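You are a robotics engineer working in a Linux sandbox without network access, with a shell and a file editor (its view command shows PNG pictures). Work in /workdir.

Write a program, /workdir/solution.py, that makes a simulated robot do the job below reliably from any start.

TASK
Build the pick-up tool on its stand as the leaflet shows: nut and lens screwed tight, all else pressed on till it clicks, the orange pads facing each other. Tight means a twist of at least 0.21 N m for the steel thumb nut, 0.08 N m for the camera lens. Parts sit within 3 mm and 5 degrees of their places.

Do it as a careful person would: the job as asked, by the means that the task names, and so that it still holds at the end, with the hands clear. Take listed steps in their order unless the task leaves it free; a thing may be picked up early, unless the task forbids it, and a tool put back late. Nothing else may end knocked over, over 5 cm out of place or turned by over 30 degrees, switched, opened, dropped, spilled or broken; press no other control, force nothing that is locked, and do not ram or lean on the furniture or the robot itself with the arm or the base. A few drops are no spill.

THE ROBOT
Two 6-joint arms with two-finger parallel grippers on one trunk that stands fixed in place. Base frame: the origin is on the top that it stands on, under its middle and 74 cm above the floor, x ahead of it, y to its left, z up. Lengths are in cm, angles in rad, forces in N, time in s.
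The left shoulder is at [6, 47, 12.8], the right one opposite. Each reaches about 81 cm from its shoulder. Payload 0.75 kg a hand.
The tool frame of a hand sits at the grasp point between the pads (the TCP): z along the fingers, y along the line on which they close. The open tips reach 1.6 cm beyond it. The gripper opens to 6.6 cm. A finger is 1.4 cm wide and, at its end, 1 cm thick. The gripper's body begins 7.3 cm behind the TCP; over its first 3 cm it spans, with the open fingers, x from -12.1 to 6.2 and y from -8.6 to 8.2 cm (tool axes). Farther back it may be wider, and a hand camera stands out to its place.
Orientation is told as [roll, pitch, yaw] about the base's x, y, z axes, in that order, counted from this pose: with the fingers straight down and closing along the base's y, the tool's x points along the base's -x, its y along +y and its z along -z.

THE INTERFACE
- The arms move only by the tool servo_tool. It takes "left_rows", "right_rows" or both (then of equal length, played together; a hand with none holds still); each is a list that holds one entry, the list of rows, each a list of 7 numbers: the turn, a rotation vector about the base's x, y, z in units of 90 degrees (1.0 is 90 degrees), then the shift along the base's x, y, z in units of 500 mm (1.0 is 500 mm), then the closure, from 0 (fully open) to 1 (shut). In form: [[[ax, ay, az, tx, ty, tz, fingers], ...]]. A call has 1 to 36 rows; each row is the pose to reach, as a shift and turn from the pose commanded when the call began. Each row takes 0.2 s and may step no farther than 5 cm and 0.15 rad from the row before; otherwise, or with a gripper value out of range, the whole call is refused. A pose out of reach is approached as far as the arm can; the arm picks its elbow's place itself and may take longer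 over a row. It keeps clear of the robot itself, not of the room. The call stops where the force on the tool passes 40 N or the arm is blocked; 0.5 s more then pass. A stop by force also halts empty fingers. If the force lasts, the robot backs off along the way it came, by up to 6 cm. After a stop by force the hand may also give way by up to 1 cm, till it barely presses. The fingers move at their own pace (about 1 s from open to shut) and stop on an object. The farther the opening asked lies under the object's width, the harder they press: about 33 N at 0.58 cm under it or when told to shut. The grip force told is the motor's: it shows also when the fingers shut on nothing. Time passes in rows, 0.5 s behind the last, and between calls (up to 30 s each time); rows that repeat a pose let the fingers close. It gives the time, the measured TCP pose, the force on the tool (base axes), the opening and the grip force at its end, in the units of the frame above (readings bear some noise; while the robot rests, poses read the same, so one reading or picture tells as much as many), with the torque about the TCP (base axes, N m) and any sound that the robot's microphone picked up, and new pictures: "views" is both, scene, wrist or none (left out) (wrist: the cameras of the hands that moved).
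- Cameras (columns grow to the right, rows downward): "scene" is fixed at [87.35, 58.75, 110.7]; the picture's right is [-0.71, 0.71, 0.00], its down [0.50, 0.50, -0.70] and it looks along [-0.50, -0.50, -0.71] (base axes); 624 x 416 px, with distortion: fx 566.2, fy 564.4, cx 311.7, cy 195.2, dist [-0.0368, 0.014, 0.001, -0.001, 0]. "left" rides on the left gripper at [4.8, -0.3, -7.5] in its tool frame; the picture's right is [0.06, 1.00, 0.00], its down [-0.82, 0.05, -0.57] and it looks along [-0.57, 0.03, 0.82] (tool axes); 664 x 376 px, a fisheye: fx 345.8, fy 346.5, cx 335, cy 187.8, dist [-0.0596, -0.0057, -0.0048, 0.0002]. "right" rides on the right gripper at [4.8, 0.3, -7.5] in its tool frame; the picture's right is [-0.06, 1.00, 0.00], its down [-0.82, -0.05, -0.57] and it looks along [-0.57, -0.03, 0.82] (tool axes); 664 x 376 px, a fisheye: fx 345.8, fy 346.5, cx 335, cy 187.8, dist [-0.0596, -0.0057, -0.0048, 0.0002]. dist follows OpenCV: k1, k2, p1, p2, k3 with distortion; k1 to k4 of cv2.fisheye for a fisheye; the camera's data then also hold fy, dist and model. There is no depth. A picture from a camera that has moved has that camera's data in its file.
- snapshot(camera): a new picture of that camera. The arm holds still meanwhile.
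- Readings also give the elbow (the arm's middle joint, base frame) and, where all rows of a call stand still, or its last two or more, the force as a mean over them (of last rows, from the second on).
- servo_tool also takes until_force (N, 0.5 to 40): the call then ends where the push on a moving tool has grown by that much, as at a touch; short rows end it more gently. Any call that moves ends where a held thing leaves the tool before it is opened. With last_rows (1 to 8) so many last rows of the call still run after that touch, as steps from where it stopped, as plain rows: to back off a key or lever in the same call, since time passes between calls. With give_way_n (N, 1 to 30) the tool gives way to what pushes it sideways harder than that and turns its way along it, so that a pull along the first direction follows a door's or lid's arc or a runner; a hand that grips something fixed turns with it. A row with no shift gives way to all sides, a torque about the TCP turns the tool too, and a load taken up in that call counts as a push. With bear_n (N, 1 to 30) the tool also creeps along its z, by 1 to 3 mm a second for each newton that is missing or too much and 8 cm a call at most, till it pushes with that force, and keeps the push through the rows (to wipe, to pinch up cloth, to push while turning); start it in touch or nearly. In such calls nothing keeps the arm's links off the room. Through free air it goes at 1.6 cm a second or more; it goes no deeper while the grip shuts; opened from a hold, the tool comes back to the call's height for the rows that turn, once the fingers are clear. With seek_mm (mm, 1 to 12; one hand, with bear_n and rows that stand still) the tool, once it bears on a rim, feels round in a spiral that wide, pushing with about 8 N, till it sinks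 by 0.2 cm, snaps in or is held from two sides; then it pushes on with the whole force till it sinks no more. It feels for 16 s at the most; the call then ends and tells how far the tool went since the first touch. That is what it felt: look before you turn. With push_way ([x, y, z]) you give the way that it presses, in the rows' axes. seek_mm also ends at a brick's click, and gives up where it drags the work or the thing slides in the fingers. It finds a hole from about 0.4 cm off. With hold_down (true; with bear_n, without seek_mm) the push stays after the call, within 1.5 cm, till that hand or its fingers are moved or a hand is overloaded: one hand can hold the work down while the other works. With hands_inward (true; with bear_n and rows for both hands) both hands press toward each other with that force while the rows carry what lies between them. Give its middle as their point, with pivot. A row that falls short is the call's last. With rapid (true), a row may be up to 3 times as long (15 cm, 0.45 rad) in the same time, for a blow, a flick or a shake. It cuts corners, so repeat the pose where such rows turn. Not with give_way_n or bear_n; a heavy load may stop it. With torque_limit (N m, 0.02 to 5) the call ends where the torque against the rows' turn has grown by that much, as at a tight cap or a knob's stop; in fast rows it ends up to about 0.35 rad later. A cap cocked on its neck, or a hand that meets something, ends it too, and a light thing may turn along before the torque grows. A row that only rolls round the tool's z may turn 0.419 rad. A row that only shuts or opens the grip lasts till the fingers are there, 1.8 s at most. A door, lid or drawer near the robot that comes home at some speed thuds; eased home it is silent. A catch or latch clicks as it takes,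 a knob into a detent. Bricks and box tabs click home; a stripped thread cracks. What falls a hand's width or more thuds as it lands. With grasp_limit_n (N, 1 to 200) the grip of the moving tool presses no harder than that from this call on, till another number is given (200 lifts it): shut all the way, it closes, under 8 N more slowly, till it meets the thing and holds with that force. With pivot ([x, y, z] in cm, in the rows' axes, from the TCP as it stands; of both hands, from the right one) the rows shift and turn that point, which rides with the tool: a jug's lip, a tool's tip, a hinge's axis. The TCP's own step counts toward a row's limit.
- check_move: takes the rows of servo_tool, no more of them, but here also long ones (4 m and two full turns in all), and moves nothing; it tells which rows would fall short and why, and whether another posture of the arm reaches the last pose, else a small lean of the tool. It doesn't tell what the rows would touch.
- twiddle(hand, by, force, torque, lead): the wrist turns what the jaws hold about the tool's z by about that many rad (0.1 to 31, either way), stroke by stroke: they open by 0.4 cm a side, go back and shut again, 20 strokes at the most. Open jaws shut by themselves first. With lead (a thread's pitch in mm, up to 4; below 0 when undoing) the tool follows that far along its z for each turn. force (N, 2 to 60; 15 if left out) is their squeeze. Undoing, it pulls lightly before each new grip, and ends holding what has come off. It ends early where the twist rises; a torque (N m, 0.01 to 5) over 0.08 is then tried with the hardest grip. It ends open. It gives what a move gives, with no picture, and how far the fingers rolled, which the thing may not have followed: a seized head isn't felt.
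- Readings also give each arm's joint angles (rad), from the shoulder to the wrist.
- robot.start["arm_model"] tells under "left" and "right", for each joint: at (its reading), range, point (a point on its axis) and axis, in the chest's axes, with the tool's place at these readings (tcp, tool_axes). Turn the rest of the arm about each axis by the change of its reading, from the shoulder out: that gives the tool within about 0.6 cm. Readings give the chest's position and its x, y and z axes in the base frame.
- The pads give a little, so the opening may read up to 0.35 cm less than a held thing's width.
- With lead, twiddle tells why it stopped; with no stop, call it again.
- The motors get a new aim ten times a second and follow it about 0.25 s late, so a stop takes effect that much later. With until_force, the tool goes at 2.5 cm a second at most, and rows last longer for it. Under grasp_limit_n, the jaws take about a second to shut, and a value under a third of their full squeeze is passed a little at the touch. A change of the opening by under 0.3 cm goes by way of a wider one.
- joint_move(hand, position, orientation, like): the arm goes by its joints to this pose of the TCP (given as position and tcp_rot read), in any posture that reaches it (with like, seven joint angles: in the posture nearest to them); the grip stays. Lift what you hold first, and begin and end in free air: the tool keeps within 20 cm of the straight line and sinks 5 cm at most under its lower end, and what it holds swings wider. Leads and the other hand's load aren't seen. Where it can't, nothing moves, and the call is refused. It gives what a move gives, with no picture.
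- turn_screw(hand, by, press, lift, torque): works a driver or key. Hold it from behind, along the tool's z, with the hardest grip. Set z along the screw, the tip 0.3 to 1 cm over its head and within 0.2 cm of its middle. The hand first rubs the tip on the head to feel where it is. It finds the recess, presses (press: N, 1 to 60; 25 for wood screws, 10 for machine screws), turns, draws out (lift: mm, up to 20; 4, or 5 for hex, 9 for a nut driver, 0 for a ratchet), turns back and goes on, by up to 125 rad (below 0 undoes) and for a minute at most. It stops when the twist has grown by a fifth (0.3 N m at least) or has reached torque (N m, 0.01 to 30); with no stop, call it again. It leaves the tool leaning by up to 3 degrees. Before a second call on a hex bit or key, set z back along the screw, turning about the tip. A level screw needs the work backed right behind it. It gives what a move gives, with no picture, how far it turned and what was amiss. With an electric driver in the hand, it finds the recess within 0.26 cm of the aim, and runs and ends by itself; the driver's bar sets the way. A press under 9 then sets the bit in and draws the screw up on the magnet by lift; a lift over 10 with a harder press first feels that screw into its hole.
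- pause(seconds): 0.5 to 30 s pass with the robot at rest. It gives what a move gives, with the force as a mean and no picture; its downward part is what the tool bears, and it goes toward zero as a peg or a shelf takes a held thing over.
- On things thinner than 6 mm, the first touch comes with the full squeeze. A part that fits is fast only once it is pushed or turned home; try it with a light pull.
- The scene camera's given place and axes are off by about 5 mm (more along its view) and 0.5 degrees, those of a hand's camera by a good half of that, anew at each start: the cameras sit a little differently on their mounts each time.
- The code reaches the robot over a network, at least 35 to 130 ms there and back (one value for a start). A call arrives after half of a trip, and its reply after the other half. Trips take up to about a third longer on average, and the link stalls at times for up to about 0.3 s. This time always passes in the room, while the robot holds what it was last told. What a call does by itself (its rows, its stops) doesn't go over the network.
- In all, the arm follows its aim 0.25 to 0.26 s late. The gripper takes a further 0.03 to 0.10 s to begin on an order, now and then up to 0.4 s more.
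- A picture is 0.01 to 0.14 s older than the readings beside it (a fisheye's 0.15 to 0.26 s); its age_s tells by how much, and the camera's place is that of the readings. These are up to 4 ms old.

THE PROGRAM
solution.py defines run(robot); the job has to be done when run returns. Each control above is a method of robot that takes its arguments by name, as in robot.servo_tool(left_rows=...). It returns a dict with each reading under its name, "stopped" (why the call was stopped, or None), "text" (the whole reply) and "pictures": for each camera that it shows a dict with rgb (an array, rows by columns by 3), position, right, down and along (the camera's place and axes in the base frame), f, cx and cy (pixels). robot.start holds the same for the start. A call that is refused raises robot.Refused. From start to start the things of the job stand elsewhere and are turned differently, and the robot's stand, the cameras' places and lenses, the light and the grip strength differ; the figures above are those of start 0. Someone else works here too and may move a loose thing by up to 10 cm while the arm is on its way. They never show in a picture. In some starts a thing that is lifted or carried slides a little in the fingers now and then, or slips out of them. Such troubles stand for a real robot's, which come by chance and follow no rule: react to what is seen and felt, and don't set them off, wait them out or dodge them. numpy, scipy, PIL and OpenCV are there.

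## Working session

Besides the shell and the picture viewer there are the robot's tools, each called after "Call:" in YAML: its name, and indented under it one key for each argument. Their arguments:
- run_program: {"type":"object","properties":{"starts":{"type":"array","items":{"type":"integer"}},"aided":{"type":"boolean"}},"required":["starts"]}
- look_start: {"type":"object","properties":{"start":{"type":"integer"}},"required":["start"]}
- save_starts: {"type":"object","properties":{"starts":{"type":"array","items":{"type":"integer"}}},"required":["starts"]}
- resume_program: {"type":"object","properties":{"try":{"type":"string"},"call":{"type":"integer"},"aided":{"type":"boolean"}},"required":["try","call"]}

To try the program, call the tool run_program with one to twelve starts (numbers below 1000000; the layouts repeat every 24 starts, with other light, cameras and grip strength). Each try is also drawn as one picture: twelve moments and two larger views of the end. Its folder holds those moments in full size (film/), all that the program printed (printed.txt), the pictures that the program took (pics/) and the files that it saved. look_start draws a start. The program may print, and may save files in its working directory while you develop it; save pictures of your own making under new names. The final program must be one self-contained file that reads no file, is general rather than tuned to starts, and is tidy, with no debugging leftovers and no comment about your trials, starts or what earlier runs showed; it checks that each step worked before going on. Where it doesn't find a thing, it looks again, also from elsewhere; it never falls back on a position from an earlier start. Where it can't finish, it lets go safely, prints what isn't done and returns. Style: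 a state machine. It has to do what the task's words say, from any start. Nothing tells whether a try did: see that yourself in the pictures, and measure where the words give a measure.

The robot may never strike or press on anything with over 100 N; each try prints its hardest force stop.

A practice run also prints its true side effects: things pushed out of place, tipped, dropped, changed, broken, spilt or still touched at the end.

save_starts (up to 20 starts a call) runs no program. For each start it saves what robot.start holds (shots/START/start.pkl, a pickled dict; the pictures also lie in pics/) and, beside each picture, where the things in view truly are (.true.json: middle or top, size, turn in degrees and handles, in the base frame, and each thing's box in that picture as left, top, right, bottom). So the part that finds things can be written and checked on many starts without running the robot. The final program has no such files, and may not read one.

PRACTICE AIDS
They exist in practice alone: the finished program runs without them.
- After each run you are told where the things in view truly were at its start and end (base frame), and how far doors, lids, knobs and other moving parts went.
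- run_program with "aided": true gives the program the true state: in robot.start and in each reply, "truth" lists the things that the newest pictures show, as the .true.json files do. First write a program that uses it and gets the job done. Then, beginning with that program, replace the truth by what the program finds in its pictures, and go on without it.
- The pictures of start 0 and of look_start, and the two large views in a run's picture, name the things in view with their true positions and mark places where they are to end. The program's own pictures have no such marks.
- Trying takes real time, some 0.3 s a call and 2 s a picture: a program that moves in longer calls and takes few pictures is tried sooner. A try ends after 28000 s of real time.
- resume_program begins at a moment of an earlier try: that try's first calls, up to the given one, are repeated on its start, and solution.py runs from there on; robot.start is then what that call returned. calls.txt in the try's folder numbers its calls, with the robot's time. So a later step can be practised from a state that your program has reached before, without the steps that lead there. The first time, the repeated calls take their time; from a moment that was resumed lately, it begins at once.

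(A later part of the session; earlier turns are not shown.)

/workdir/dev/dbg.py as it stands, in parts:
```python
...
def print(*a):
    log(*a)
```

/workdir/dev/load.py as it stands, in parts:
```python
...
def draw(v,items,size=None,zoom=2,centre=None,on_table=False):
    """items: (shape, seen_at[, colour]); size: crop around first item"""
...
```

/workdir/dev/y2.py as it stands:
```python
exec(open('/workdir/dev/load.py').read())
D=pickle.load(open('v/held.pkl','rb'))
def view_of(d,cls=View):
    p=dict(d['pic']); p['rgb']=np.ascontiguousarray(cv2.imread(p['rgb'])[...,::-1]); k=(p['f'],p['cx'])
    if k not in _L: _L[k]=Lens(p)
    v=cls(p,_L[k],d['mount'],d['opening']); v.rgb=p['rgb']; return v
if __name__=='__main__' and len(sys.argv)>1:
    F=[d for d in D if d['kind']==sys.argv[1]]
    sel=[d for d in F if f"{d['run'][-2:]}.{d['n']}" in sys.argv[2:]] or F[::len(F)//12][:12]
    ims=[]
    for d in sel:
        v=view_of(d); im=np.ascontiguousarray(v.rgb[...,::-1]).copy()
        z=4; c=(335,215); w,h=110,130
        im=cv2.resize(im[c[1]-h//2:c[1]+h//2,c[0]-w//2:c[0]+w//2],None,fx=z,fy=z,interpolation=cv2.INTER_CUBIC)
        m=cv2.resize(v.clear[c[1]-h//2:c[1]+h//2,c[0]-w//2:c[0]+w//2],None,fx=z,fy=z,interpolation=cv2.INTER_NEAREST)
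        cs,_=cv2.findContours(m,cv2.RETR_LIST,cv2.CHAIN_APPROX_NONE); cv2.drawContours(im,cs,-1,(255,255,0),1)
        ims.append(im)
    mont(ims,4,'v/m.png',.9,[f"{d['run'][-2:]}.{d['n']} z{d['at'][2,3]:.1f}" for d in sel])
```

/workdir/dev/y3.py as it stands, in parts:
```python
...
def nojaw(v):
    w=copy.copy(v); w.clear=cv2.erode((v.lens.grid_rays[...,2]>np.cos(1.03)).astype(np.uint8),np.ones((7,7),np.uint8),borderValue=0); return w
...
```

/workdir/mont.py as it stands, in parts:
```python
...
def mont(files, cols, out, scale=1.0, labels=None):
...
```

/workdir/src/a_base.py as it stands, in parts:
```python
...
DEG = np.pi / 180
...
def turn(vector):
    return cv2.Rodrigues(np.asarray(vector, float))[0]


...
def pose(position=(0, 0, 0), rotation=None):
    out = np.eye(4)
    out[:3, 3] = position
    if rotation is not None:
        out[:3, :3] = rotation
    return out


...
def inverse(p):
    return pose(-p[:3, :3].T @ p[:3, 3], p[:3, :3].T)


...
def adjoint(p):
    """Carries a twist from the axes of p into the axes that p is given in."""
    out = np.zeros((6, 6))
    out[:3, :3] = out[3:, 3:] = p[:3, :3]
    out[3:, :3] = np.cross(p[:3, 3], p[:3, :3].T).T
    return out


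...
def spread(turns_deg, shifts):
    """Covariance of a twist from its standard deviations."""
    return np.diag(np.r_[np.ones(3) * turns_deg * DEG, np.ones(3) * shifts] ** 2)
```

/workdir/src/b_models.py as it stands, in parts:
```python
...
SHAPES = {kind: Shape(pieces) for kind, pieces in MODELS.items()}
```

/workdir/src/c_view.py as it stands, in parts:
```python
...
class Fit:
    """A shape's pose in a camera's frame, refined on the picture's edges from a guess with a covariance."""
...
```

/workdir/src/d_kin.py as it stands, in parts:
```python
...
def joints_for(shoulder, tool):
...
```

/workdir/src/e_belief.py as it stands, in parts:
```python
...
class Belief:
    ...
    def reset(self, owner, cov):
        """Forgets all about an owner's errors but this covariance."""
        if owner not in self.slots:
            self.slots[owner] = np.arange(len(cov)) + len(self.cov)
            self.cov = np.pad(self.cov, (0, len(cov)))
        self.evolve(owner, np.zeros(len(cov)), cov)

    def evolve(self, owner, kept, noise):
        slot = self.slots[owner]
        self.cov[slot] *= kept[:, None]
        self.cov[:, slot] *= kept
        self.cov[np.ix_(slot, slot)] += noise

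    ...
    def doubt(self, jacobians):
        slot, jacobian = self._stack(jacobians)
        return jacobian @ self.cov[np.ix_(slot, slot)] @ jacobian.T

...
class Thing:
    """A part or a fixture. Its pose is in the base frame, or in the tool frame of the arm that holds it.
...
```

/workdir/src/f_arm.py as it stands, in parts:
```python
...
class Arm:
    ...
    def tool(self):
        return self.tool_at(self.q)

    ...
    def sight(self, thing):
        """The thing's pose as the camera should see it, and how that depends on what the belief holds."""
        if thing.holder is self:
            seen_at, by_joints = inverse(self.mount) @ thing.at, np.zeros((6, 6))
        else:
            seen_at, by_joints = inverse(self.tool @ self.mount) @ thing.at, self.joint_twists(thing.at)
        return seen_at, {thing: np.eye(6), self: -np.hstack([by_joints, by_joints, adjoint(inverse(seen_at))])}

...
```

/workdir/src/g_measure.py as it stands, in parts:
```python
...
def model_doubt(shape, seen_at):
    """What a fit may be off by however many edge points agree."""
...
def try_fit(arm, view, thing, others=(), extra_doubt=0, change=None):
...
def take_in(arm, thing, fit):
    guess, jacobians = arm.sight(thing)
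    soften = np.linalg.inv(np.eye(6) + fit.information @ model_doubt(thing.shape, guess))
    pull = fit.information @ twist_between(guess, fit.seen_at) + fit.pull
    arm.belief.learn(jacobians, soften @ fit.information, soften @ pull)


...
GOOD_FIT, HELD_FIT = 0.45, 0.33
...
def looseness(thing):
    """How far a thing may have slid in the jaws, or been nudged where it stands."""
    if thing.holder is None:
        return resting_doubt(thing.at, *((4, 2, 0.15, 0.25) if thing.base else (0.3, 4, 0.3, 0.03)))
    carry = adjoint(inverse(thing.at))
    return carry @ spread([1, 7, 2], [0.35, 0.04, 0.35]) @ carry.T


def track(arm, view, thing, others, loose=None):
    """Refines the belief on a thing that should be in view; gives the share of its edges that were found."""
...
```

```bash
cd /workdir; cat src/g_find.py; cat src/b_shape.py | sed -n 30,122p
```

```text
# ----------------------------------------------------------------------------------------
# Finding things: painting the models and comparing them with a picture
# ----------------------------------------------------------------------------------------


def tint(rgb):
    """Colours as their difference from the bench's, with hue counting for more than brightness."""
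    def parts(c):
        total = c.sum(-1, keepdims=True) + 30
        return np.concatenate([0.4 * np.log(total), c @ np.array([[3, -1.5], [0, 3], [-3, -1.5]], c.dtype) / total], -1)
    difference = (parts(rgb) - parts(TABLE_COLOUR)).astype(np.float32)
    return difference / np.sqrt(1 + (difference ** 2).sum(-1, keepdims=True) / 0.8)


FACE_TINTS = tint(FACE_COLOURS)
SURE = 1.1


def paint(shape, at, camera, rays):
    """How far off each of the camera's rays meets the shape, and the tint that it has there."""
    back = inverse(at) @ camera
    reach, piece, _, light = shape.shade(back[:3, 3], rays.reshape(-1, 3) @ back[:3, :3].T, at[2, :3])
    tints = blend(FACE_TINTS[shape.material[piece]], light)
    return reach.reshape(rays.shape[:-1]), tints.reshape(rays.shape)


def symmetry(kind):
    """In how many turns about its axis a thing looks the same."""
    return len(HANDLING[kind].turns) if kind in HANDLING else 1 + (kind == "rest")


@cache
def resting_poses(kind):
    """The ways in which a thing can lie on the bench, turned every way that looks different; upright first."""
    shape, turns = SHAPES[kind], symmetry(kind)
    middle, sides = shape.middle, shape.high - shape.low
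    lying = [np.eye(3)] + [turn(X * np.pi)] * (kind in HANDLING and kind not in ("plate", "finger", "vacuum block"))
    for k in (0, 1)[:1 + (turns <= 2)] if kind in HANDLING and sides[2] > sides[0] / 2 else ():
        points = np.vstack([np.c_[a[:, k], b[:, 2]] for a in (shape.lows, shape.highs) for b in (shape.lows, shape.highs)])
        hull = cv2.approxPolyDP(cv2.convexHull((points - middle[[k, 2]]).astype(np.float32)), 0.04, True)[:, 0]
        for a, b in zip(hull, np.roll(hull, 1, 0)):
            along = unit(b - a)
            down = np.zeros(3)
            down[[k, 2]] = unit(a - along * (a @ along))
            steady = min(-a @ along, b @ along) > 0.08 * (a @ down[[k, 2]])
            if steady and abs(down[2]) < 0.9 and (turns == 1 or down[k] > 0):
                lying.append(Rotation.align_vectors([-Z], [down])[0].as_matrix())
    poses = []
    for rotation in lying:
        centre = rotation @ middle
        base = pose((-centre[0], -centre[1], -shape.lowest(rotation)), rotation)
        poses.append([flat(0, 0, 0, yaw) @ base for yaw in ROUND[:24 // turns if abs(rotation[2, 2]) > 0.9 else 24]])
    return poses


def tilt_of(at):
    return np.arccos(np.clip(at[2, 2], -1, 1))


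def overlap(shape, at, other, there):
    """Whether two things would stand in each other's place."""
    return any(a.distance(apply(inverse(p) @ q, [b.middle]))[0] < 0.3 * b.girth
               for a, p, b, q in ((shape, at, other, there), (other, there, shape, at)))


class Scan:
    """A view, and what of it the things that are known account for."""

    SIDE = 20

    def __init__(self, view, camera, surroundings):
        self.view, self.camera, self.surroundings = view, camera, surroundings
        self.tints = tint(view.image)
        self.backdrop = np.zeros_like(self.tints)
        self.depth = np.full(view.clear.shape, np.inf)
        self.known, self.blurred = [], {}
        rays = view.lens.grid_rays @ camera[:3, :3].T
        self.off_bench = surroundings.inland_at(camera[:3, 3] + rays * camera[2, 3] / np.maximum(-rays[..., 2:], 1e-3)) < 1

    def explain(self, shape, at):
        lens = self.view.lens
        points = apply(inverse(self.camera) @ at, shape.hull)
        pixels = lens.project(points[unit(points)[:, 2] > 0.3])
        if len(pixels):
            low, high = np.maximum(pixels.min(0) - 3, 0).astype(int), np.maximum(pixels.max(0) + 3, 0).astype(int)
            window = np.s_[low[1]:high[1], low[0]:high[0]]
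            reach, tints = paint(shape, at, self.camera, lens.grid_rays[window])
            self.backdrop[window] = np.where((reach < self.depth[window])[..., None], tints, self.backdrop[window])
            self.depth[window] = np.minimum(self.depth[window], reach)
        self.known.append((shape, at))
        self.blurred = {}

    def behind(self, pitch):
        """The backdrop for a thing with samples so many pixels apart; off the bench, the picture without such things."""
        image = np.where(self.view.clear[..., None], np.minimum(self.view.image, 255), TABLE_COLOUR).astype(np.uint8)
        coarse = cv2.medianBlur(cv2.resize(image, None, fx=0.5 / pitch, fy=0.5 / pitch, interpolation=cv2.INTER_AREA), 23)
        own = cv2.resize(tint(coarse.astype(np.float32)), image.shape[1::-1])
        return np.where((self.off_bench & np.isinf(self.depth))[..., None], own, self.backdrop)

    def layers(self, pitch, small):
        """The picture and the backdrop, as blurred as samples so many pixels apart need them."""
        level = round(2 * np.log2(max(pitch, 1)))
        if (level, small) not in self.blurred:
            clear, pitch = self.view.clear[..., None].astype(np.float32), 2 ** (level / 2)
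            layers = ((self.tints, np.sqrt(0.49 * pitch ** 2 - 0.4)), (self.behind(pitch) if small else self.backdrop, np.hypot(0.7 * pitch, 0.6)))
            self.blurred[level, small] = [cv2.GaussianBlur(layer * clear, (0, 0), width) for layer, width in layers]
        return self.blurred[level, small]

    def blobs(self):
        """Pixels where something stands out from the backdrop on all sides, each with its rough radius."""
        energies = [np.clip(np.linalg.norm(np.subtract(*self.layers(*how)), axis=2) / 0.3 - 0.3, 0, 1) for how in ((1, False), (1.4, True))]
        layers = np.dstack([*energies, self.view.clear.astype(np.float32)])
        for level in range(1, 6):
            layers = cv2.pyrDown(layers)
            smooth = cv2.GaussianBlur(layers, (0, 0), 2.2, borderType=cv2.BORDER_CONSTANT)
            for kind, where in enumerate([1, self.off_bench[::2 ** level, ::2 ** level]][:1 + (level < 3)]):
                energy = (smooth[..., kind] + 0.02) / (smooth[..., 2] + 0.05)
                xx, xy, yy = (cv2.Sobel(energy, -1, 2 - k, k) / 4 for k in range(3))
                response = (-(xx + yy) / 2 - np.hypot((xx - yy) / 2, xy)) * (smooth[..., 2] > 0.5) * where
                for row, column in np.argwhere((response >= cv2.dilate(response, np.ones((5, 5)))) & (response > 0.015)):
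                    yield np.array([column, row]) * 2.0 ** level, 3.3 * 2 ** level

    def place(self, pixel, height):
        """Where a thing stands whose middle, so high above its foot, is seen at a pixel."""
        eye, ray = self.camera[:3, 3], self.camera[:3, :3] @ self.view.lens.rays(pixel)
        spot = eye + ray * (height - eye[2]) / min(ray[2], -1e-3)
        floor = max([0] + [40 - shape.cast(apply(inverse(at), (*spot[:2], 40)), -at[2:3, :3])[0][0] for shape, at in self.known
                           if shape.high[2] < 9])
        return np.r_[(eye + ray * (floor + height - eye[2]) / min(ray[2], -1e-3))[:2], floor]

    def match(self, shape, poses, reach=0):
        """Of some poses about one spot, slid over the picture: the best likeness (1 at most), its pose, the slide."""
        lens, back = self.view.lens, inverse(self.camera)
        pixels = lens.project(np.vstack([apply(back @ at, shape.corners) for at in poses]))
        middle, size = (pixels.max(0) + pixels.min(0)) / 2, np.ptp(pixels, axis=0)
        pitch = max(np.sqrt(size.prod()) / self.SIDE, 0.7)
        counts = np.minimum(size / pitch / 2 + 4, 40).astype(int)
        wide = middle + pitch * np.dstack(np.meshgrid(*(np.arange(-n - reach, n + reach + 1) for n in counts)))
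        grid = wide[reach:len(wide) - reach, reach:wide.shape[1] - reach]
        seen, backdrop = (sample(layer, wide) for layer in self.layers(pitch, shape.girth < 5))
        clear = sample(self.view.clear, wide, cv2.INTER_NEAREST).astype(np.float32)[..., None]
        rays, excess = lens.rays(grid), (seen - backdrop) * clear
        hidden = sample(np.minimum(self.depth, 1e3).astype(np.float32), grid, cv2.INTER_NEAREST)

        def dot(a, b):
            return np.einsum("ijk,ijk->ij", a, b)[..., None]

        picture = np.dstack([excess, backdrop * clear, dot(excess, backdrop), dot(backdrop, backdrop) * clear, dot(excess, excess), clear,
                             clear * np.clip(2 - dot(excess, excess) / 0.04, 0, 1)])
        picture = sliding_window_view(picture.transpose(2, 0, 1).copy(), grid.shape[:2], (1, 2)).reshape(11, -1, grid[..., 0].size)
        best = (0.0, poses[0], np.zeros(2))
        for at in poses:
            depth, tints = paint(shape, at, self.camera, rays)
            solid = (depth < hidden + 0.5).astype(np.float32)
            cover = cv2.GaussianBlur(solid, (0, 0), 0.8).ravel()
            colour = cv2.GaussianBlur(tints * solid[..., None], (0, 0), 0.8).reshape(-1, 3).T
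            around = cv2.dilate(solid, cv2.getStructuringElement(cv2.MORPH_ELLIPSE, (7, 7))).ravel()
            agreement = sum(picture[k] @ colour[k] for k in range(3)) - picture[6] @ cover
            expected = (picture[9] @ (colour ** 2).sum(0) + picture[7] @ cover ** 2
                        - 2 * sum(picture[3 + k] @ (colour[k] * cover) for k in range(3)))
            shown = picture[9] @ around / (around.sum() + 1e-6)
            border = around * (cover < 0.02)
            clean = picture[10] @ border / (picture[9] @ border + 0.05 * border.sum() + 1e-6)
            likeness = (2 * agreement / (expected + picture[8] @ around + 1e-3)
                        * np.clip(2.5 * shown - 0.9, 0, 1) * np.minimum(0.5 + 0.7 * clean, 1))
            k = likeness.argmax()
            if likeness[k] > best[0]:
                best = (likeness[k], at, (np.array(divmod(k, 2 * reach + 1)[::-1]) - reach) * pitch)
        return best

    def settle(self, shape, poses, pixel, reach):
        """The best likeness, and its pose, of a thing that rests in one of these ways near a pixel."""
        spot = self.place(pixel, apply(poses[0], shape.middle)[2])
        likeness, at, slide = self.match(shape, [pose(spot) @ p for p in poses], reach)
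        return likeness, pose(-spot) @ at, pixel + slide

    def candidates(self, kinds, upright=True):
        """Likeness, kind and pose for all that the blobs might be, the likeliest first."""
        found = []
        for pixel, radius in self.blobs():
            ray = self.camera[:3, :3] @ self.view.lens.rays(pixel)
            inland = self.surroundings.inland_at(self.place(pixel, 1.5))
            for kind in (kind for kind in kinds if ray[2] < -0.55 and inland > -SHAPES[kind].radius):
                shape = SHAPES[kind]
                size = shape.girth * self.view.lens.focal[0] * -ray[2] / max(self.camera[2, 3] - shape.middle[2], 3)
                for poses in resting_poses(kind)[:1 if upright else None] if 0.5 < size / radius < 1.7 else ():
                    likeness, at, centre = self.settle(shape, poses[::3], pixel, 5)
                    for step in (15 * DEG, 5 * DEG)[:1 + (len(poses) > 1)]:
                        if likeness > 0.45:
                            turns = [flat(0, 0, 0, k * step) @ at for k in (0, -1, 1)[:len(poses)]]
                            likeness, at, centre = self.settle(shape, turns, centre, 2)
                    if likeness > 0.55:
                        found.append((likeness, kind, pose(self.place(centre, apply(at, shape.middle)[2])) @ at))
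        return sorted(found, key=lambda entry: -entry[0])

    def weigh(self, shape, at, doubt):
        """How well a thing near this pose accounts for the picture's colours and edges, and its refined pose."""
        hiders = [(other, inverse(self.camera) @ there) for other, there in self.known
                  if np.linalg.norm((there - at)[:2, 3]) < other.radius + shape.radius + 6]
        best = (0.0, at)
        for search in (0, 12):
            fit = Fit(self.view, shape, inverse(self.camera) @ best[1], doubt, search, hiders, at[2, 3] < 2.5, up=at[2, :3])
            refined = self.camera @ fit.seen_at
            best = max(best, (self.match(shape, [refined])[0] + 0.5 * fit.support, refined), key=lambda entry: entry[0])
            if not 0.9 < best[0] < 1.2 or shape.girth < 2:
                break
        return best

    def guesses(self, kinds, least, calibrated=True):
        """Merit, kind and pose for what the picture may show; before the arm is calibrated, of upright things only."""
        weighed = []
        for likeness, kind, at in self.candidates(kinds, not calibrated):
            shape = SHAPES[kind]
            if likeness > least - 0.38 and not any(merit > likeness + 0.4 and overlap(shape, at, SHAPES[other], there)
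                                                   for merit, other, there in weighed):
                middle = pose(apply(at, shape.middle))
                for angle in {"finger": QUARTERS, "plate": HALVES, "stand": HALVES}.get(kind, [0]):
                    turned = middle @ flat(0, 0, 0, angle) @ inverse(middle) @ at
                    merit, refined = self.weigh(shape, turned, resting_doubt(turned, 1.5, 8, 0.5, 0.2 if calibrated else 0.6))
                    weighed.append((merit, kind, refined))
        return [guess for guess in weighed if guess[0] > least]

    def reweigh(self, guesses, yaw, shift):
        """Guesses made from another picture, with their merit and pose in this one."""
        weighed = [self.weigh(SHAPES[kind], at, resting_doubt(at, 1.5, yaw, shift, 0.15)) for _, kind, at in guesses]
        return [(merit, kind, at) for (_, kind, _), (merit, at) in zip(guesses, weighed)]


def near(guess, spot):
    _, kind, at = guess
    return np.linalg.norm((apply(at, SHAPES[kind].middle) - spot)[:2]) < 2.5


def distinct(guesses, least):
    """The best guess for each place, the clearest first; a thing is less likely to be found upside down."""
    kept = []
    for merit, kind, at in sorted(guesses, key=lambda guess: 0.03 * (guess[2][2, 2] < -0.8) - guess[0]):
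        if merit > least and not any(overlap(SHAPES[kind], at, SHAPES[other], there) for _, other, there in kept):
            kept.append((merit, kind, at))
    return kept
        half_y = np.where(self.round, self.a, self.b)
        self.lows = np.c_[self.x - self.a, self.y - half_y, self.z0]
        self.highs = np.c_[self.x + self.a, self.y + half_y, self.z1]
        self.low, self.high = self.lows.min(0), self.highs.max(0)
        self.radius = np.hypot(*np.maximum(-self.low, self.high)[:2])
        self.corners = np.stack(np.meshgrid(*np.c_[self.low, self.high]), -1).reshape(-1, 3)
        self.hull = np.stack(np.meshgrid(*(spaced(*ends, 2) for ends in np.c_[self.low, self.high])), -1).reshape(-1, 3)
        volumes = (self.highs - self.lows).prod(1)
        self.middle = volumes @ (self.lows + self.highs) / 2 / volumes.sum()
        sides = self.high - self.low
        self.girth = np.sqrt((sides[0] * sides[1] + 0.4 * sides[2] * sides[:2].mean()) / np.pi)
        self.tipping = np.arctan2(min(self.a[0], half_y[0]), self.middle[2])
        self.step = step
        self.fixed_edges = [edge for i in range(len(pieces)) for edge in self._edges(i)]

    def _line(self, start, end):
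        n = max(1, round(np.linalg.norm(end - start) / self.step))
        share = (np.arange(n)[:, None] + 0.5) / n
        return np.c_[start + share * (end - start), np.tile(unit(end - start), (n, 1))]

    def _edges(self, i):
        """Rows of a point and the edge's direction there."""
        low, high = self.lows[i], self.highs[i]
        if self.round[i]:
            for radius in (r for r in (self.a[i], self.b[i]) if r > 0):
                n = max(10, round(2 * np.pi * radius / self.step))
                c, s = np.cos(np.arange(n) * 2 * np.pi / n), np.sin(np.arange(n) * 2 * np.pi / n)
                for z in [high[2]] + [low[2]] * bool(high[2] - low[2] > 0.05):
                    yield np.c_[self.x[i] + radius * c, self.y[i] + radius * s, 0 * c + z, -s, c, 0 * c]
            return
        ends = [{high[k]} if high[k] - low[k] < 0.05 else {low[k], high[k]} for k in range(3)]
        for k in range(3):
            for u in ends[(k + 1) % 3] if len(ends[k]) > 1 else ():
                for v in ends[(k + 2) % 3]:
                    yield self._line(np.roll([low[k], u, v], k), np.roll([high[k], u, v], k))

    def edges(self, eye):
        rows = list(self.fixed_edges)
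        for i in np.flatnonzero(self.round & (self.z1 - self.z0 > 0.15)):
            away = eye[:2] - (self.x[i], self.y[i])
            if np.hypot(*away) > self.a[i] * 1.01:
                for side in (-1, 1):
                    angle = np.arctan2(away[1], away[0]) + side * np.arccos(self.a[i] / np.hypot(*away))
                    foot = np.array([self.x[i] + self.a[i] * np.cos(angle),
                                     self.y[i] + self.a[i] * np.sin(angle), self.z0[i]])
                    rows.append(self._line(foot, foot + Z * (self.z1[i] - self.z0[i])))
        rows = np.vstack(rows)
        return rows[:, :3], rows[:, 3:]

    def cast(self, eye, rays):
        """For each ray: how many of its lengths away it hits, which piece, and which face (2 is level)."""
        rays = np.where(np.abs(rays) < 1e-9, 1e-9, rays).T.astype(np.float32, order="C")
        t0, t1 = ((ends - eye).T.astype(np.float32)[..., None] / rays[:, None] for ends in (self.lows, self.highs))
        near, far = np.minimum(t0, t1), np.maximum(t0, t1)
        enter, leave = near.max(0), far.min(0)
        k = self.round
        if k.any():
            offset = (eye[:2] - np.c_[self.x[k], self.y[k]]).astype(np.float32)
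            square = rays[0] ** 2 + rays[1] ** 2
            middle = -(offset @ rays[:2]) / square
            miss = (offset[:, :1] * rays[1] - offset[:, 1:] * rays[0]) ** 2 / square
            outer, inner = (np.sqrt(np.maximum(np.float32(r[k, None] ** 2) - miss, 0) / square) for r in (self.a, self.b))
            start = np.maximum(near[2, k], middle - outer)
            enter[k] = np.where(np.abs(start - middle) < inner, middle + inner, start)
            leave[k] = np.minimum(far[2, k], middle + outer)
        enter[(enter >= leave) | (enter < 0)] = np.inf
        piece, each = enter.argmin(0), np.arange(rays.shape[1])
        reach = enter[piece, each]
        return reach, piece, np.where(reach == near[2, piece, each], 2, ~k[piece] & (reach == near[1, piece, each]))

    def shade(self, eye, rays, up):
        """What cast gives, and how much each spot is lit like a top (1) rather than like a side (0)."""
        reach, piece, face = self.cast(eye, rays)
        upward = np.abs(up[face])
        if abs(up[2]) < 0.9:
            outward = unit(eye[:2] + rays[:, :2] * np.minimum(reach, 1e3)[:, None] - np.c_[self.x, self.y][piece])
            upward = np.where(self.round[piece] & (face < 2), outward @ up[:2], upward)
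        return reach, piece, face, np.clip(2 * upward - 0.6, 0, 1).astype(np.float32)

    def lowest(self, rotation):
        """The height of the lowest point when the shape is turned so."""
        up, half = rotation[2], (self.highs - self.lows) / 2
        across = np.where(self.round, self.a * np.hypot(*up[:2]), half[:, :2] @ np.abs(up[:2]))
        return ((self.lows + half) @ up - half[:, 2] * abs(up[2]) - across).min()

    def distance(self, points, stretch=1):
        """How far each point is from the shape, taken as reaching down to the bench; heights count stretched."""
        dx, dy = np.abs(points[:, :1] - self.x), np.abs(points[:, 1:2] - self.y)
        ex, ey = dx - self.a, dy - self.b
        beside = np.where(self.round, np.hypot(dx, dy) - self.a,
                          np.hypot(np.maximum(ex, 0), np.maximum(ey, 0)) + np.minimum(np.maximum(ex, ey), 0))
        above = (points[:, 2:] - self.z1) * stretch
        return (np.hypot(np.maximum(beside, 0), np.maximum(above, 0)) + np.minimum(np.maximum(beside, above), 0)).min(1)
```

```bash
cd /workdir; cat > dev/y4.py <<'E'
exec(open('/workdir/dev/y3.py').read().split("if __name__")[0])
def fake(d,v,at):
    B=Belief(); a=Arm.__new__(Arm); a.belief=B; a.lens=v.lens; a.mount=d['mount'].copy(); a.offsets=np.zeros(6); a.wobble=np.zeros(6); a.shoulder=SH[d['h']]; a.q=joints_for(a.shoulder,d['tool']); a.opening=d['opening']
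    B.reset(a,block_diag(np.eye(12)*1e-6,spread(.05,.02)))
    t=Thing(d['kind'],at); t.holder=a; carry=adjoint(inverse(at)); B.reset(t,carry@spread([0.7,1.5,1],[.12,.05,.12])@carry.T); return a,t
def track2(arm,view,thing,others,loose,slides,pitches,mult=1,margin=.04):
    fit, good = try_fit(arm, view, thing, others), HELD_FIT
    wide=[try_fit(arm,view,thing,others,loose)]
    for s in slides:
        for p in pitches:
            ch=pose(Z*s,turn(Y*p*DEG)); guess,jac=arm.sight(thing); doubt=arm.belief.doubt(jac)+model_doubt(thing.shape,guess)+loose*mult
            wide.append(Fit(view,thing.shape,guess,doubt,0,(),False,inverse(arm.mount)@ch@thing.at,(arm.tool@thing.at)[2,:3]))
    wide=max(wide,key=lambda f:f.support)
    if wide.support > max(fit.support + margin, good + 0.05):
        arm.belief.evolve(thing, np.ones(6), loose*mult); fit = wide
    if fit.support > good and fit.count > 8: take_in(arm, thing, fit)
    return fit.support
if __name__=='__main__':
  rng=np.random.default_rng(0)
  for kind in sys.argv[1:]:
    S=[d for d in D if d['kind']==kind and d['tilt']<12]; S=S[::max(1,len(S)//30)]
    res={}
    for d in S:
        v=view_of(d); w=nojaw(v)
        f=fit(w,d,d['at'],spread([1.5,4,1.5],[.15,.1,.15])); ref=d['mount']@f.seen_at
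        for name,(s,p) in dict(none=(0,0),up4=(.4,0),up8=(.8,0),up8p=(.8,8),up13=(1.3,0),dn5=(-.5,0)).items():
            at0=pose(rng.normal(0,.08,3)*(1,0,1)+Z*s,turn(Y*p*DEG))@ref
            for m in ('old','oldnj','new'):
                a,t=fake(d,v,at0)
                sup=track(a,v if m=='old' else w,t,[],looseness(t)) if m!='new' else track2(a,w,t,[],looseness(t),np.arange(-1.5,.7,.3),(0,),4)
                e=(t.at-ref)[:3,3]; res.setdefault((name,m),[]).append((abs(e[0]),abs(e[2]),sup))
    print(kind,len(S))
    for name in dict.fromkeys(k[0] for k in res):
        print('  ',name.ljust(5),' | '.join('%s bad %2d x%.2f z%.2f s%.2f'%(m,((r:=np.array(res[name,m]))[:,:2].max(1)>.2).sum(),*np.median(r,0)) for m in ('old','oldnj','new')),flush=True)
E
time (python3 dev/y4.py finger > v/a.txt & python3 dev/y4.py cup "blue coupling" > v/b.txt; wait); cat v/a.txt v/b.txt
```

```text
Traceback (most recent call last):
Traceback (most recent call last):
  File "/workdir/dev/y4.py", line 1, in <module>
    exec(open('/workdir/dev/y3.py').read().split("if __name__")[0])
    ~~~~^^^^^^^^^^^^^^^^^^^^^^^^^^^^^^^^^^^^^^^^^^^^^^^^^^^^^^^^^^^
  File "<string>", line 1
    exec(open('/workdir/dev/y2.py').read().split("
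                                                 ^
SyntaxError: unterminated string literal (detected at line 1)
  File "/workdir/dev/y4.py", line 1, in <module>
    exec(open('/workdir/dev/y3.py').read().split("if __name__")[0])
    ~~~~^^^^^^^^^^^^^^^^^^^^^^^^^^^^^^^^^^^^^^^^^^^^^^^^^^^^^^^^^^^
  File "<string>", line 1
    exec(open('/workdir/dev/y2.py').read().split("
                                                 ^
SyntaxError: unterminated string literal (detected at line 1)

real	0m0.061s
user	0m0.084s
sys	0m0.029s
```

```bash
cd /workdir; sed -i '1s/split("if __name__")/split("\\nif __name__")/' dev/y3.py dev/y4.py; time (python3 dev/y4.py finger > v/a.txt & python3 dev/y4.py cup "blue coupling" > v/b.txt; wait); cat v/a.txt v/b.txt
```

```text
finger 33
   none  old bad  2 x0.02 z0.04 s0.72 | oldnj bad  2 x0.01 z0.02 s0.71 | new bad  3 x0.01 z0.02 s0.72
   up4   old bad  8 x0.05 z0.08 s0.72 | oldnj bad  3 x0.04 z0.11 s0.70 | new bad  3 x0.03 z0.11 s0.70
   up8   old bad 23 x0.38 z0.51 s0.60 | oldnj bad  8 x0.02 z0.04 s0.71 | new bad  6 x0.01 z0.02 s0.72
   up8p  old bad 21 x0.11 z0.33 s0.61 | oldnj bad 10 x0.02 z0.07 s0.66 | new bad 11 x0.02 z0.04 s0.67
   up13  old bad 27 x0.22 z1.19 s0.55 | oldnj bad 15 x0.04 z0.10 s0.63 | new bad  3 x0.01 z0.02 s0.72
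   dn5   old bad 18 x0.10 z0.20 s0.67 | oldnj bad  8 x0.04 z0.09 s0.65 | new bad  4 x0.02 z0.03 s0.72
cup 32
   none  old bad  0 x0.02 z0.03 s0.71 | oldnj bad  0 x0.02 z0.03 s0.60 | new bad  1 x0.02 z0.03 s0.60
   up4   old bad  6 x0.07 z0.15 s0.72 | oldnj bad 13 x0.09 z0.19 s0.59 | new bad 12 x0.09 z0.17 s0.60
   up8   old bad  7 x0.07 z0.15 s0.68 | oldnj bad 10 x0.06 z0.13 s0.60 | new bad  5 x0.04 z0.07 s0.62
   up8p  old bad 10 x0.07 z0.17 s0.73 | oldnj bad  5 x0.06 z0.12 s0.61 | new bad  3 x0.04 z0.08 s0.61
   up13  old bad 16 x0.10 z0.15 s0.66 | oldnj bad  6 x0.07 z0.13 s0.61 | new bad  4 x0.04 z0.08 s0.61
   dn5   old bad  5 x0.03 z0.07 s0.72 | oldnj bad  1 x0.05 z0.11 s0.58 | new bad  2 x0.05 z0.08 s0.61
blue coupling 45
   none  old bad  1 x0.02 z0.03 s0.62 | oldnj bad  0 x0.01 z0.03 s0.50 | new bad  0 x0.01 z0.03 s0.50
   up4   old bad  3 x0.03 z0.07 s0.62 | oldnj bad  2 x0.06 z0.14 s0.49 | new bad  2 x0.06 z0.14 s0.49
   up8   old bad 28 x0.05 z0.42 s0.49 | oldnj bad 33 x0.20 z0.91 s0.46 | new bad  2 x0.00 z0.01 s0.51
   up8p  old bad 12 x0.03 z0.07 s0.61 | oldnj bad 13 x0.03 z0.09 s0.48 | new bad  1 x0.02 z0.02 s0.51
   up13  old bad 42 x0.56 z1.47 s0.47 | oldnj bad 37 x0.27 z1.33 s0.45 | new bad  3 x0.01 z0.03 s0.51
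   dn5   old bad 35 x0.10 z0.27 s0.62 | oldnj bad 12 x0.07 z0.17 s0.49 | new bad 10 x0.07 z0.16 s0.49
real	3m25.046s
user	4m18.850s
sys	0m7.388s
```

```bash
cd /workdir; cat > dev/y5.py <<'E'
exec(open('/workdir/dev/y4.py').read().split("\nif __name__")[0])
def hyps(arm,view,thing,loose,slides,pitches):
    out=[]
    for s in slides:
        for p in pitches:
            ch=pose(Z*s,turn(Y*p*DEG)); guess,jac=arm.sight(thing); doubt=arm.belief.doubt(jac)+model_doubt(thing.shape,guess)+loose
            out.append(Fit(view,thing.shape,guess,doubt,0,(),False,inverse(arm.mount)@ch@thing.at,(arm.tool@thing.at)[2,:3]))
    return out
if __name__=='__main__':
    kind=sys.argv[1]; ims=[];names=[]
    for d in [d for d in D if d['kind']==kind and d['tilt']<12]:
        v=view_of(d); w=nojaw(v)
        f=fit(w,d,d['at'],spread([1.5,4,1.5],[.15,.1,.15])); ref=d['mount']@f.seen_at
        a,t=fake(d,v,ref); H=hyps(a,w,t,4*looseness(t),np.arange(-1.5,1.6,.3),(0,-10,10))
        E=[(h.support,(d['mount']@h.seen_at-ref)[:3,3],h) for h in H]
        good=max([s for s,e,h in E if np.abs(e).max()<.2],default=0); s,e,h=max([x for x in E if np.abs(x[1]).max()>=.2],key=lambda x:x[0])
        if s>good-.03:
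            print(d['run'],d['n'],'ref %.2f good %.2f other %.2f'%(f.support,good,s),e,'ref-truth',(ref-d['at'])[:3,3],flush=True)
            ims.append(draw(w,[(SHAPES[kind],f.seen_at,(0,255,0)),(SHAPES[kind],h.seen_at,(0,0,255))],(330,500))); names.append(f"{d['run'][-2:]}.{d['n']}")
    mont(ims[:15],5,'v/m.png',1,names[:15])
E
time python3 dev/y5.py finger
```

```text
045_start72 814 ref 0.59 good 0.62 other 0.61 [-0.57 -0.01  0.83] ref-truth [ 0.02 -0.03  0.04]
045_start73 634 ref 0.55 good 0.60 other 0.69 [-0.41 -0.09 -0.08] ref-truth [0.22 0.21 0.12]
045_start73 666 ref 0.59 good 0.65 other 0.72 [-0.41  0.01  0.05] ref-truth [0.12 0.09 0.12]
045_start73 685 ref 0.66 good 0.72 other 0.69 [-0.31 -0.06  0.04] ref-truth [-0.05  0.12  0.13]
045_start73 687 ref 0.55 good 0.60 other 0.68 [-0.5  -0.02 -0.01] ref-truth [0.2  0.22 0.15]
045_start75 714 ref 0.64 good 0.64 other 0.63 [0.34 0.04 0.01] ref-truth [-0.04  0.02  0.02]
045_start77 915 ref 0.51 good 0.63 other 0.60 [-0.22 -0.04 -0.13] ref-truth [0.03 0.03 0.23]
045_start79 723 ref 0.47 good 0.49 other 0.65 [-0.34  0.01 -0.11] ref-truth [ 0.23 -0.08  0.08]
045_start79 756 ref 0.48 good 0.50 other 0.60 [-0.22  0.01 -0.19] ref-truth [ 0.08 -0.07  0.25]
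045_start82 884 ref 0.70 good 0.70 other 0.69 [ 0.47  0.   -0.51] ref-truth [-0.09  0.04 -0.01]
045_start82 918 ref 0.45 good 0.48 other 0.49 [-0.35 -0.01 -0.57] ref-truth [ 0.11  0.06 -0.12]
045_start82 941 ref 0.56 good 0.58 other 0.58 [-0.28 -0.01  0.22] ref-truth [-0.   -0.04 -0.11]
045_start82 975 ref 0.72 good 0.72 other 0.70 [ 0.16  0.01 -0.28] ref-truth [ 0.06 -0.15 -0.06]
045_start82 977 ref 0.64 good 0.68 other 0.67 [ 0.48 -0.03 -0.07] ref-truth [ 0.01 -0.15 -0.01]
047_start85 829 ref 0.66 good 0.65 other 0.71 [-0.25  0.01 -0.02] ref-truth [0.06 0.07 0.11]
047_start87 818 ref 0.58 good 0.00 other 0.64 [-0.32  0.04 -0.13] ref-truth [ 0.18 -0.14  0.25]
047_start88 650 ref 0.59 good 0.59 other 0.73 [-0.33  0.03 -0.02] ref-truth [ 0.2  -0.05  0.12]
047_start88 682 ref 0.62 good 0.63 other 0.66 [-0.2   0.05 -0.  ] ref-truth [ 0.16 -0.03  0.05]
047_start88 684 ref 0.57 good 0.60 other 0.71 [-0.22  0.02 -0.04] ref-truth [-0.01  0.02  0.1 ]
047_start88 696 ref 0.40 good 0.40 other 0.66 [-0.5  -0.01  0.14] ref-truth [ 0.15 -0.02 -0.01]
047_start92 659 ref 0.67 good 0.68 other 0.75 [-0.26 -0.03 -0.05] ref-truth [-0.02 -0.02  0.18]
047_start94 751 ref 0.58 good 0.00 other 0.70 [-0.27  0.06  0.06] ref-truth [0.04 0.05 0.08]
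047_start95 727 ref 0.62 good 0.63 other 0.72 [-0.28  0.01 -0.02] ref-truth [ 0.26 -0.04  0.05]
047_start95 772 ref 0.57 good 0.57 other 0.56 [0.51 0.03 0.18] ref-truth [-0.08 -0.05  0.05]
real	0m49.132s
user	0m49.016s
sys	0m0.206s
```

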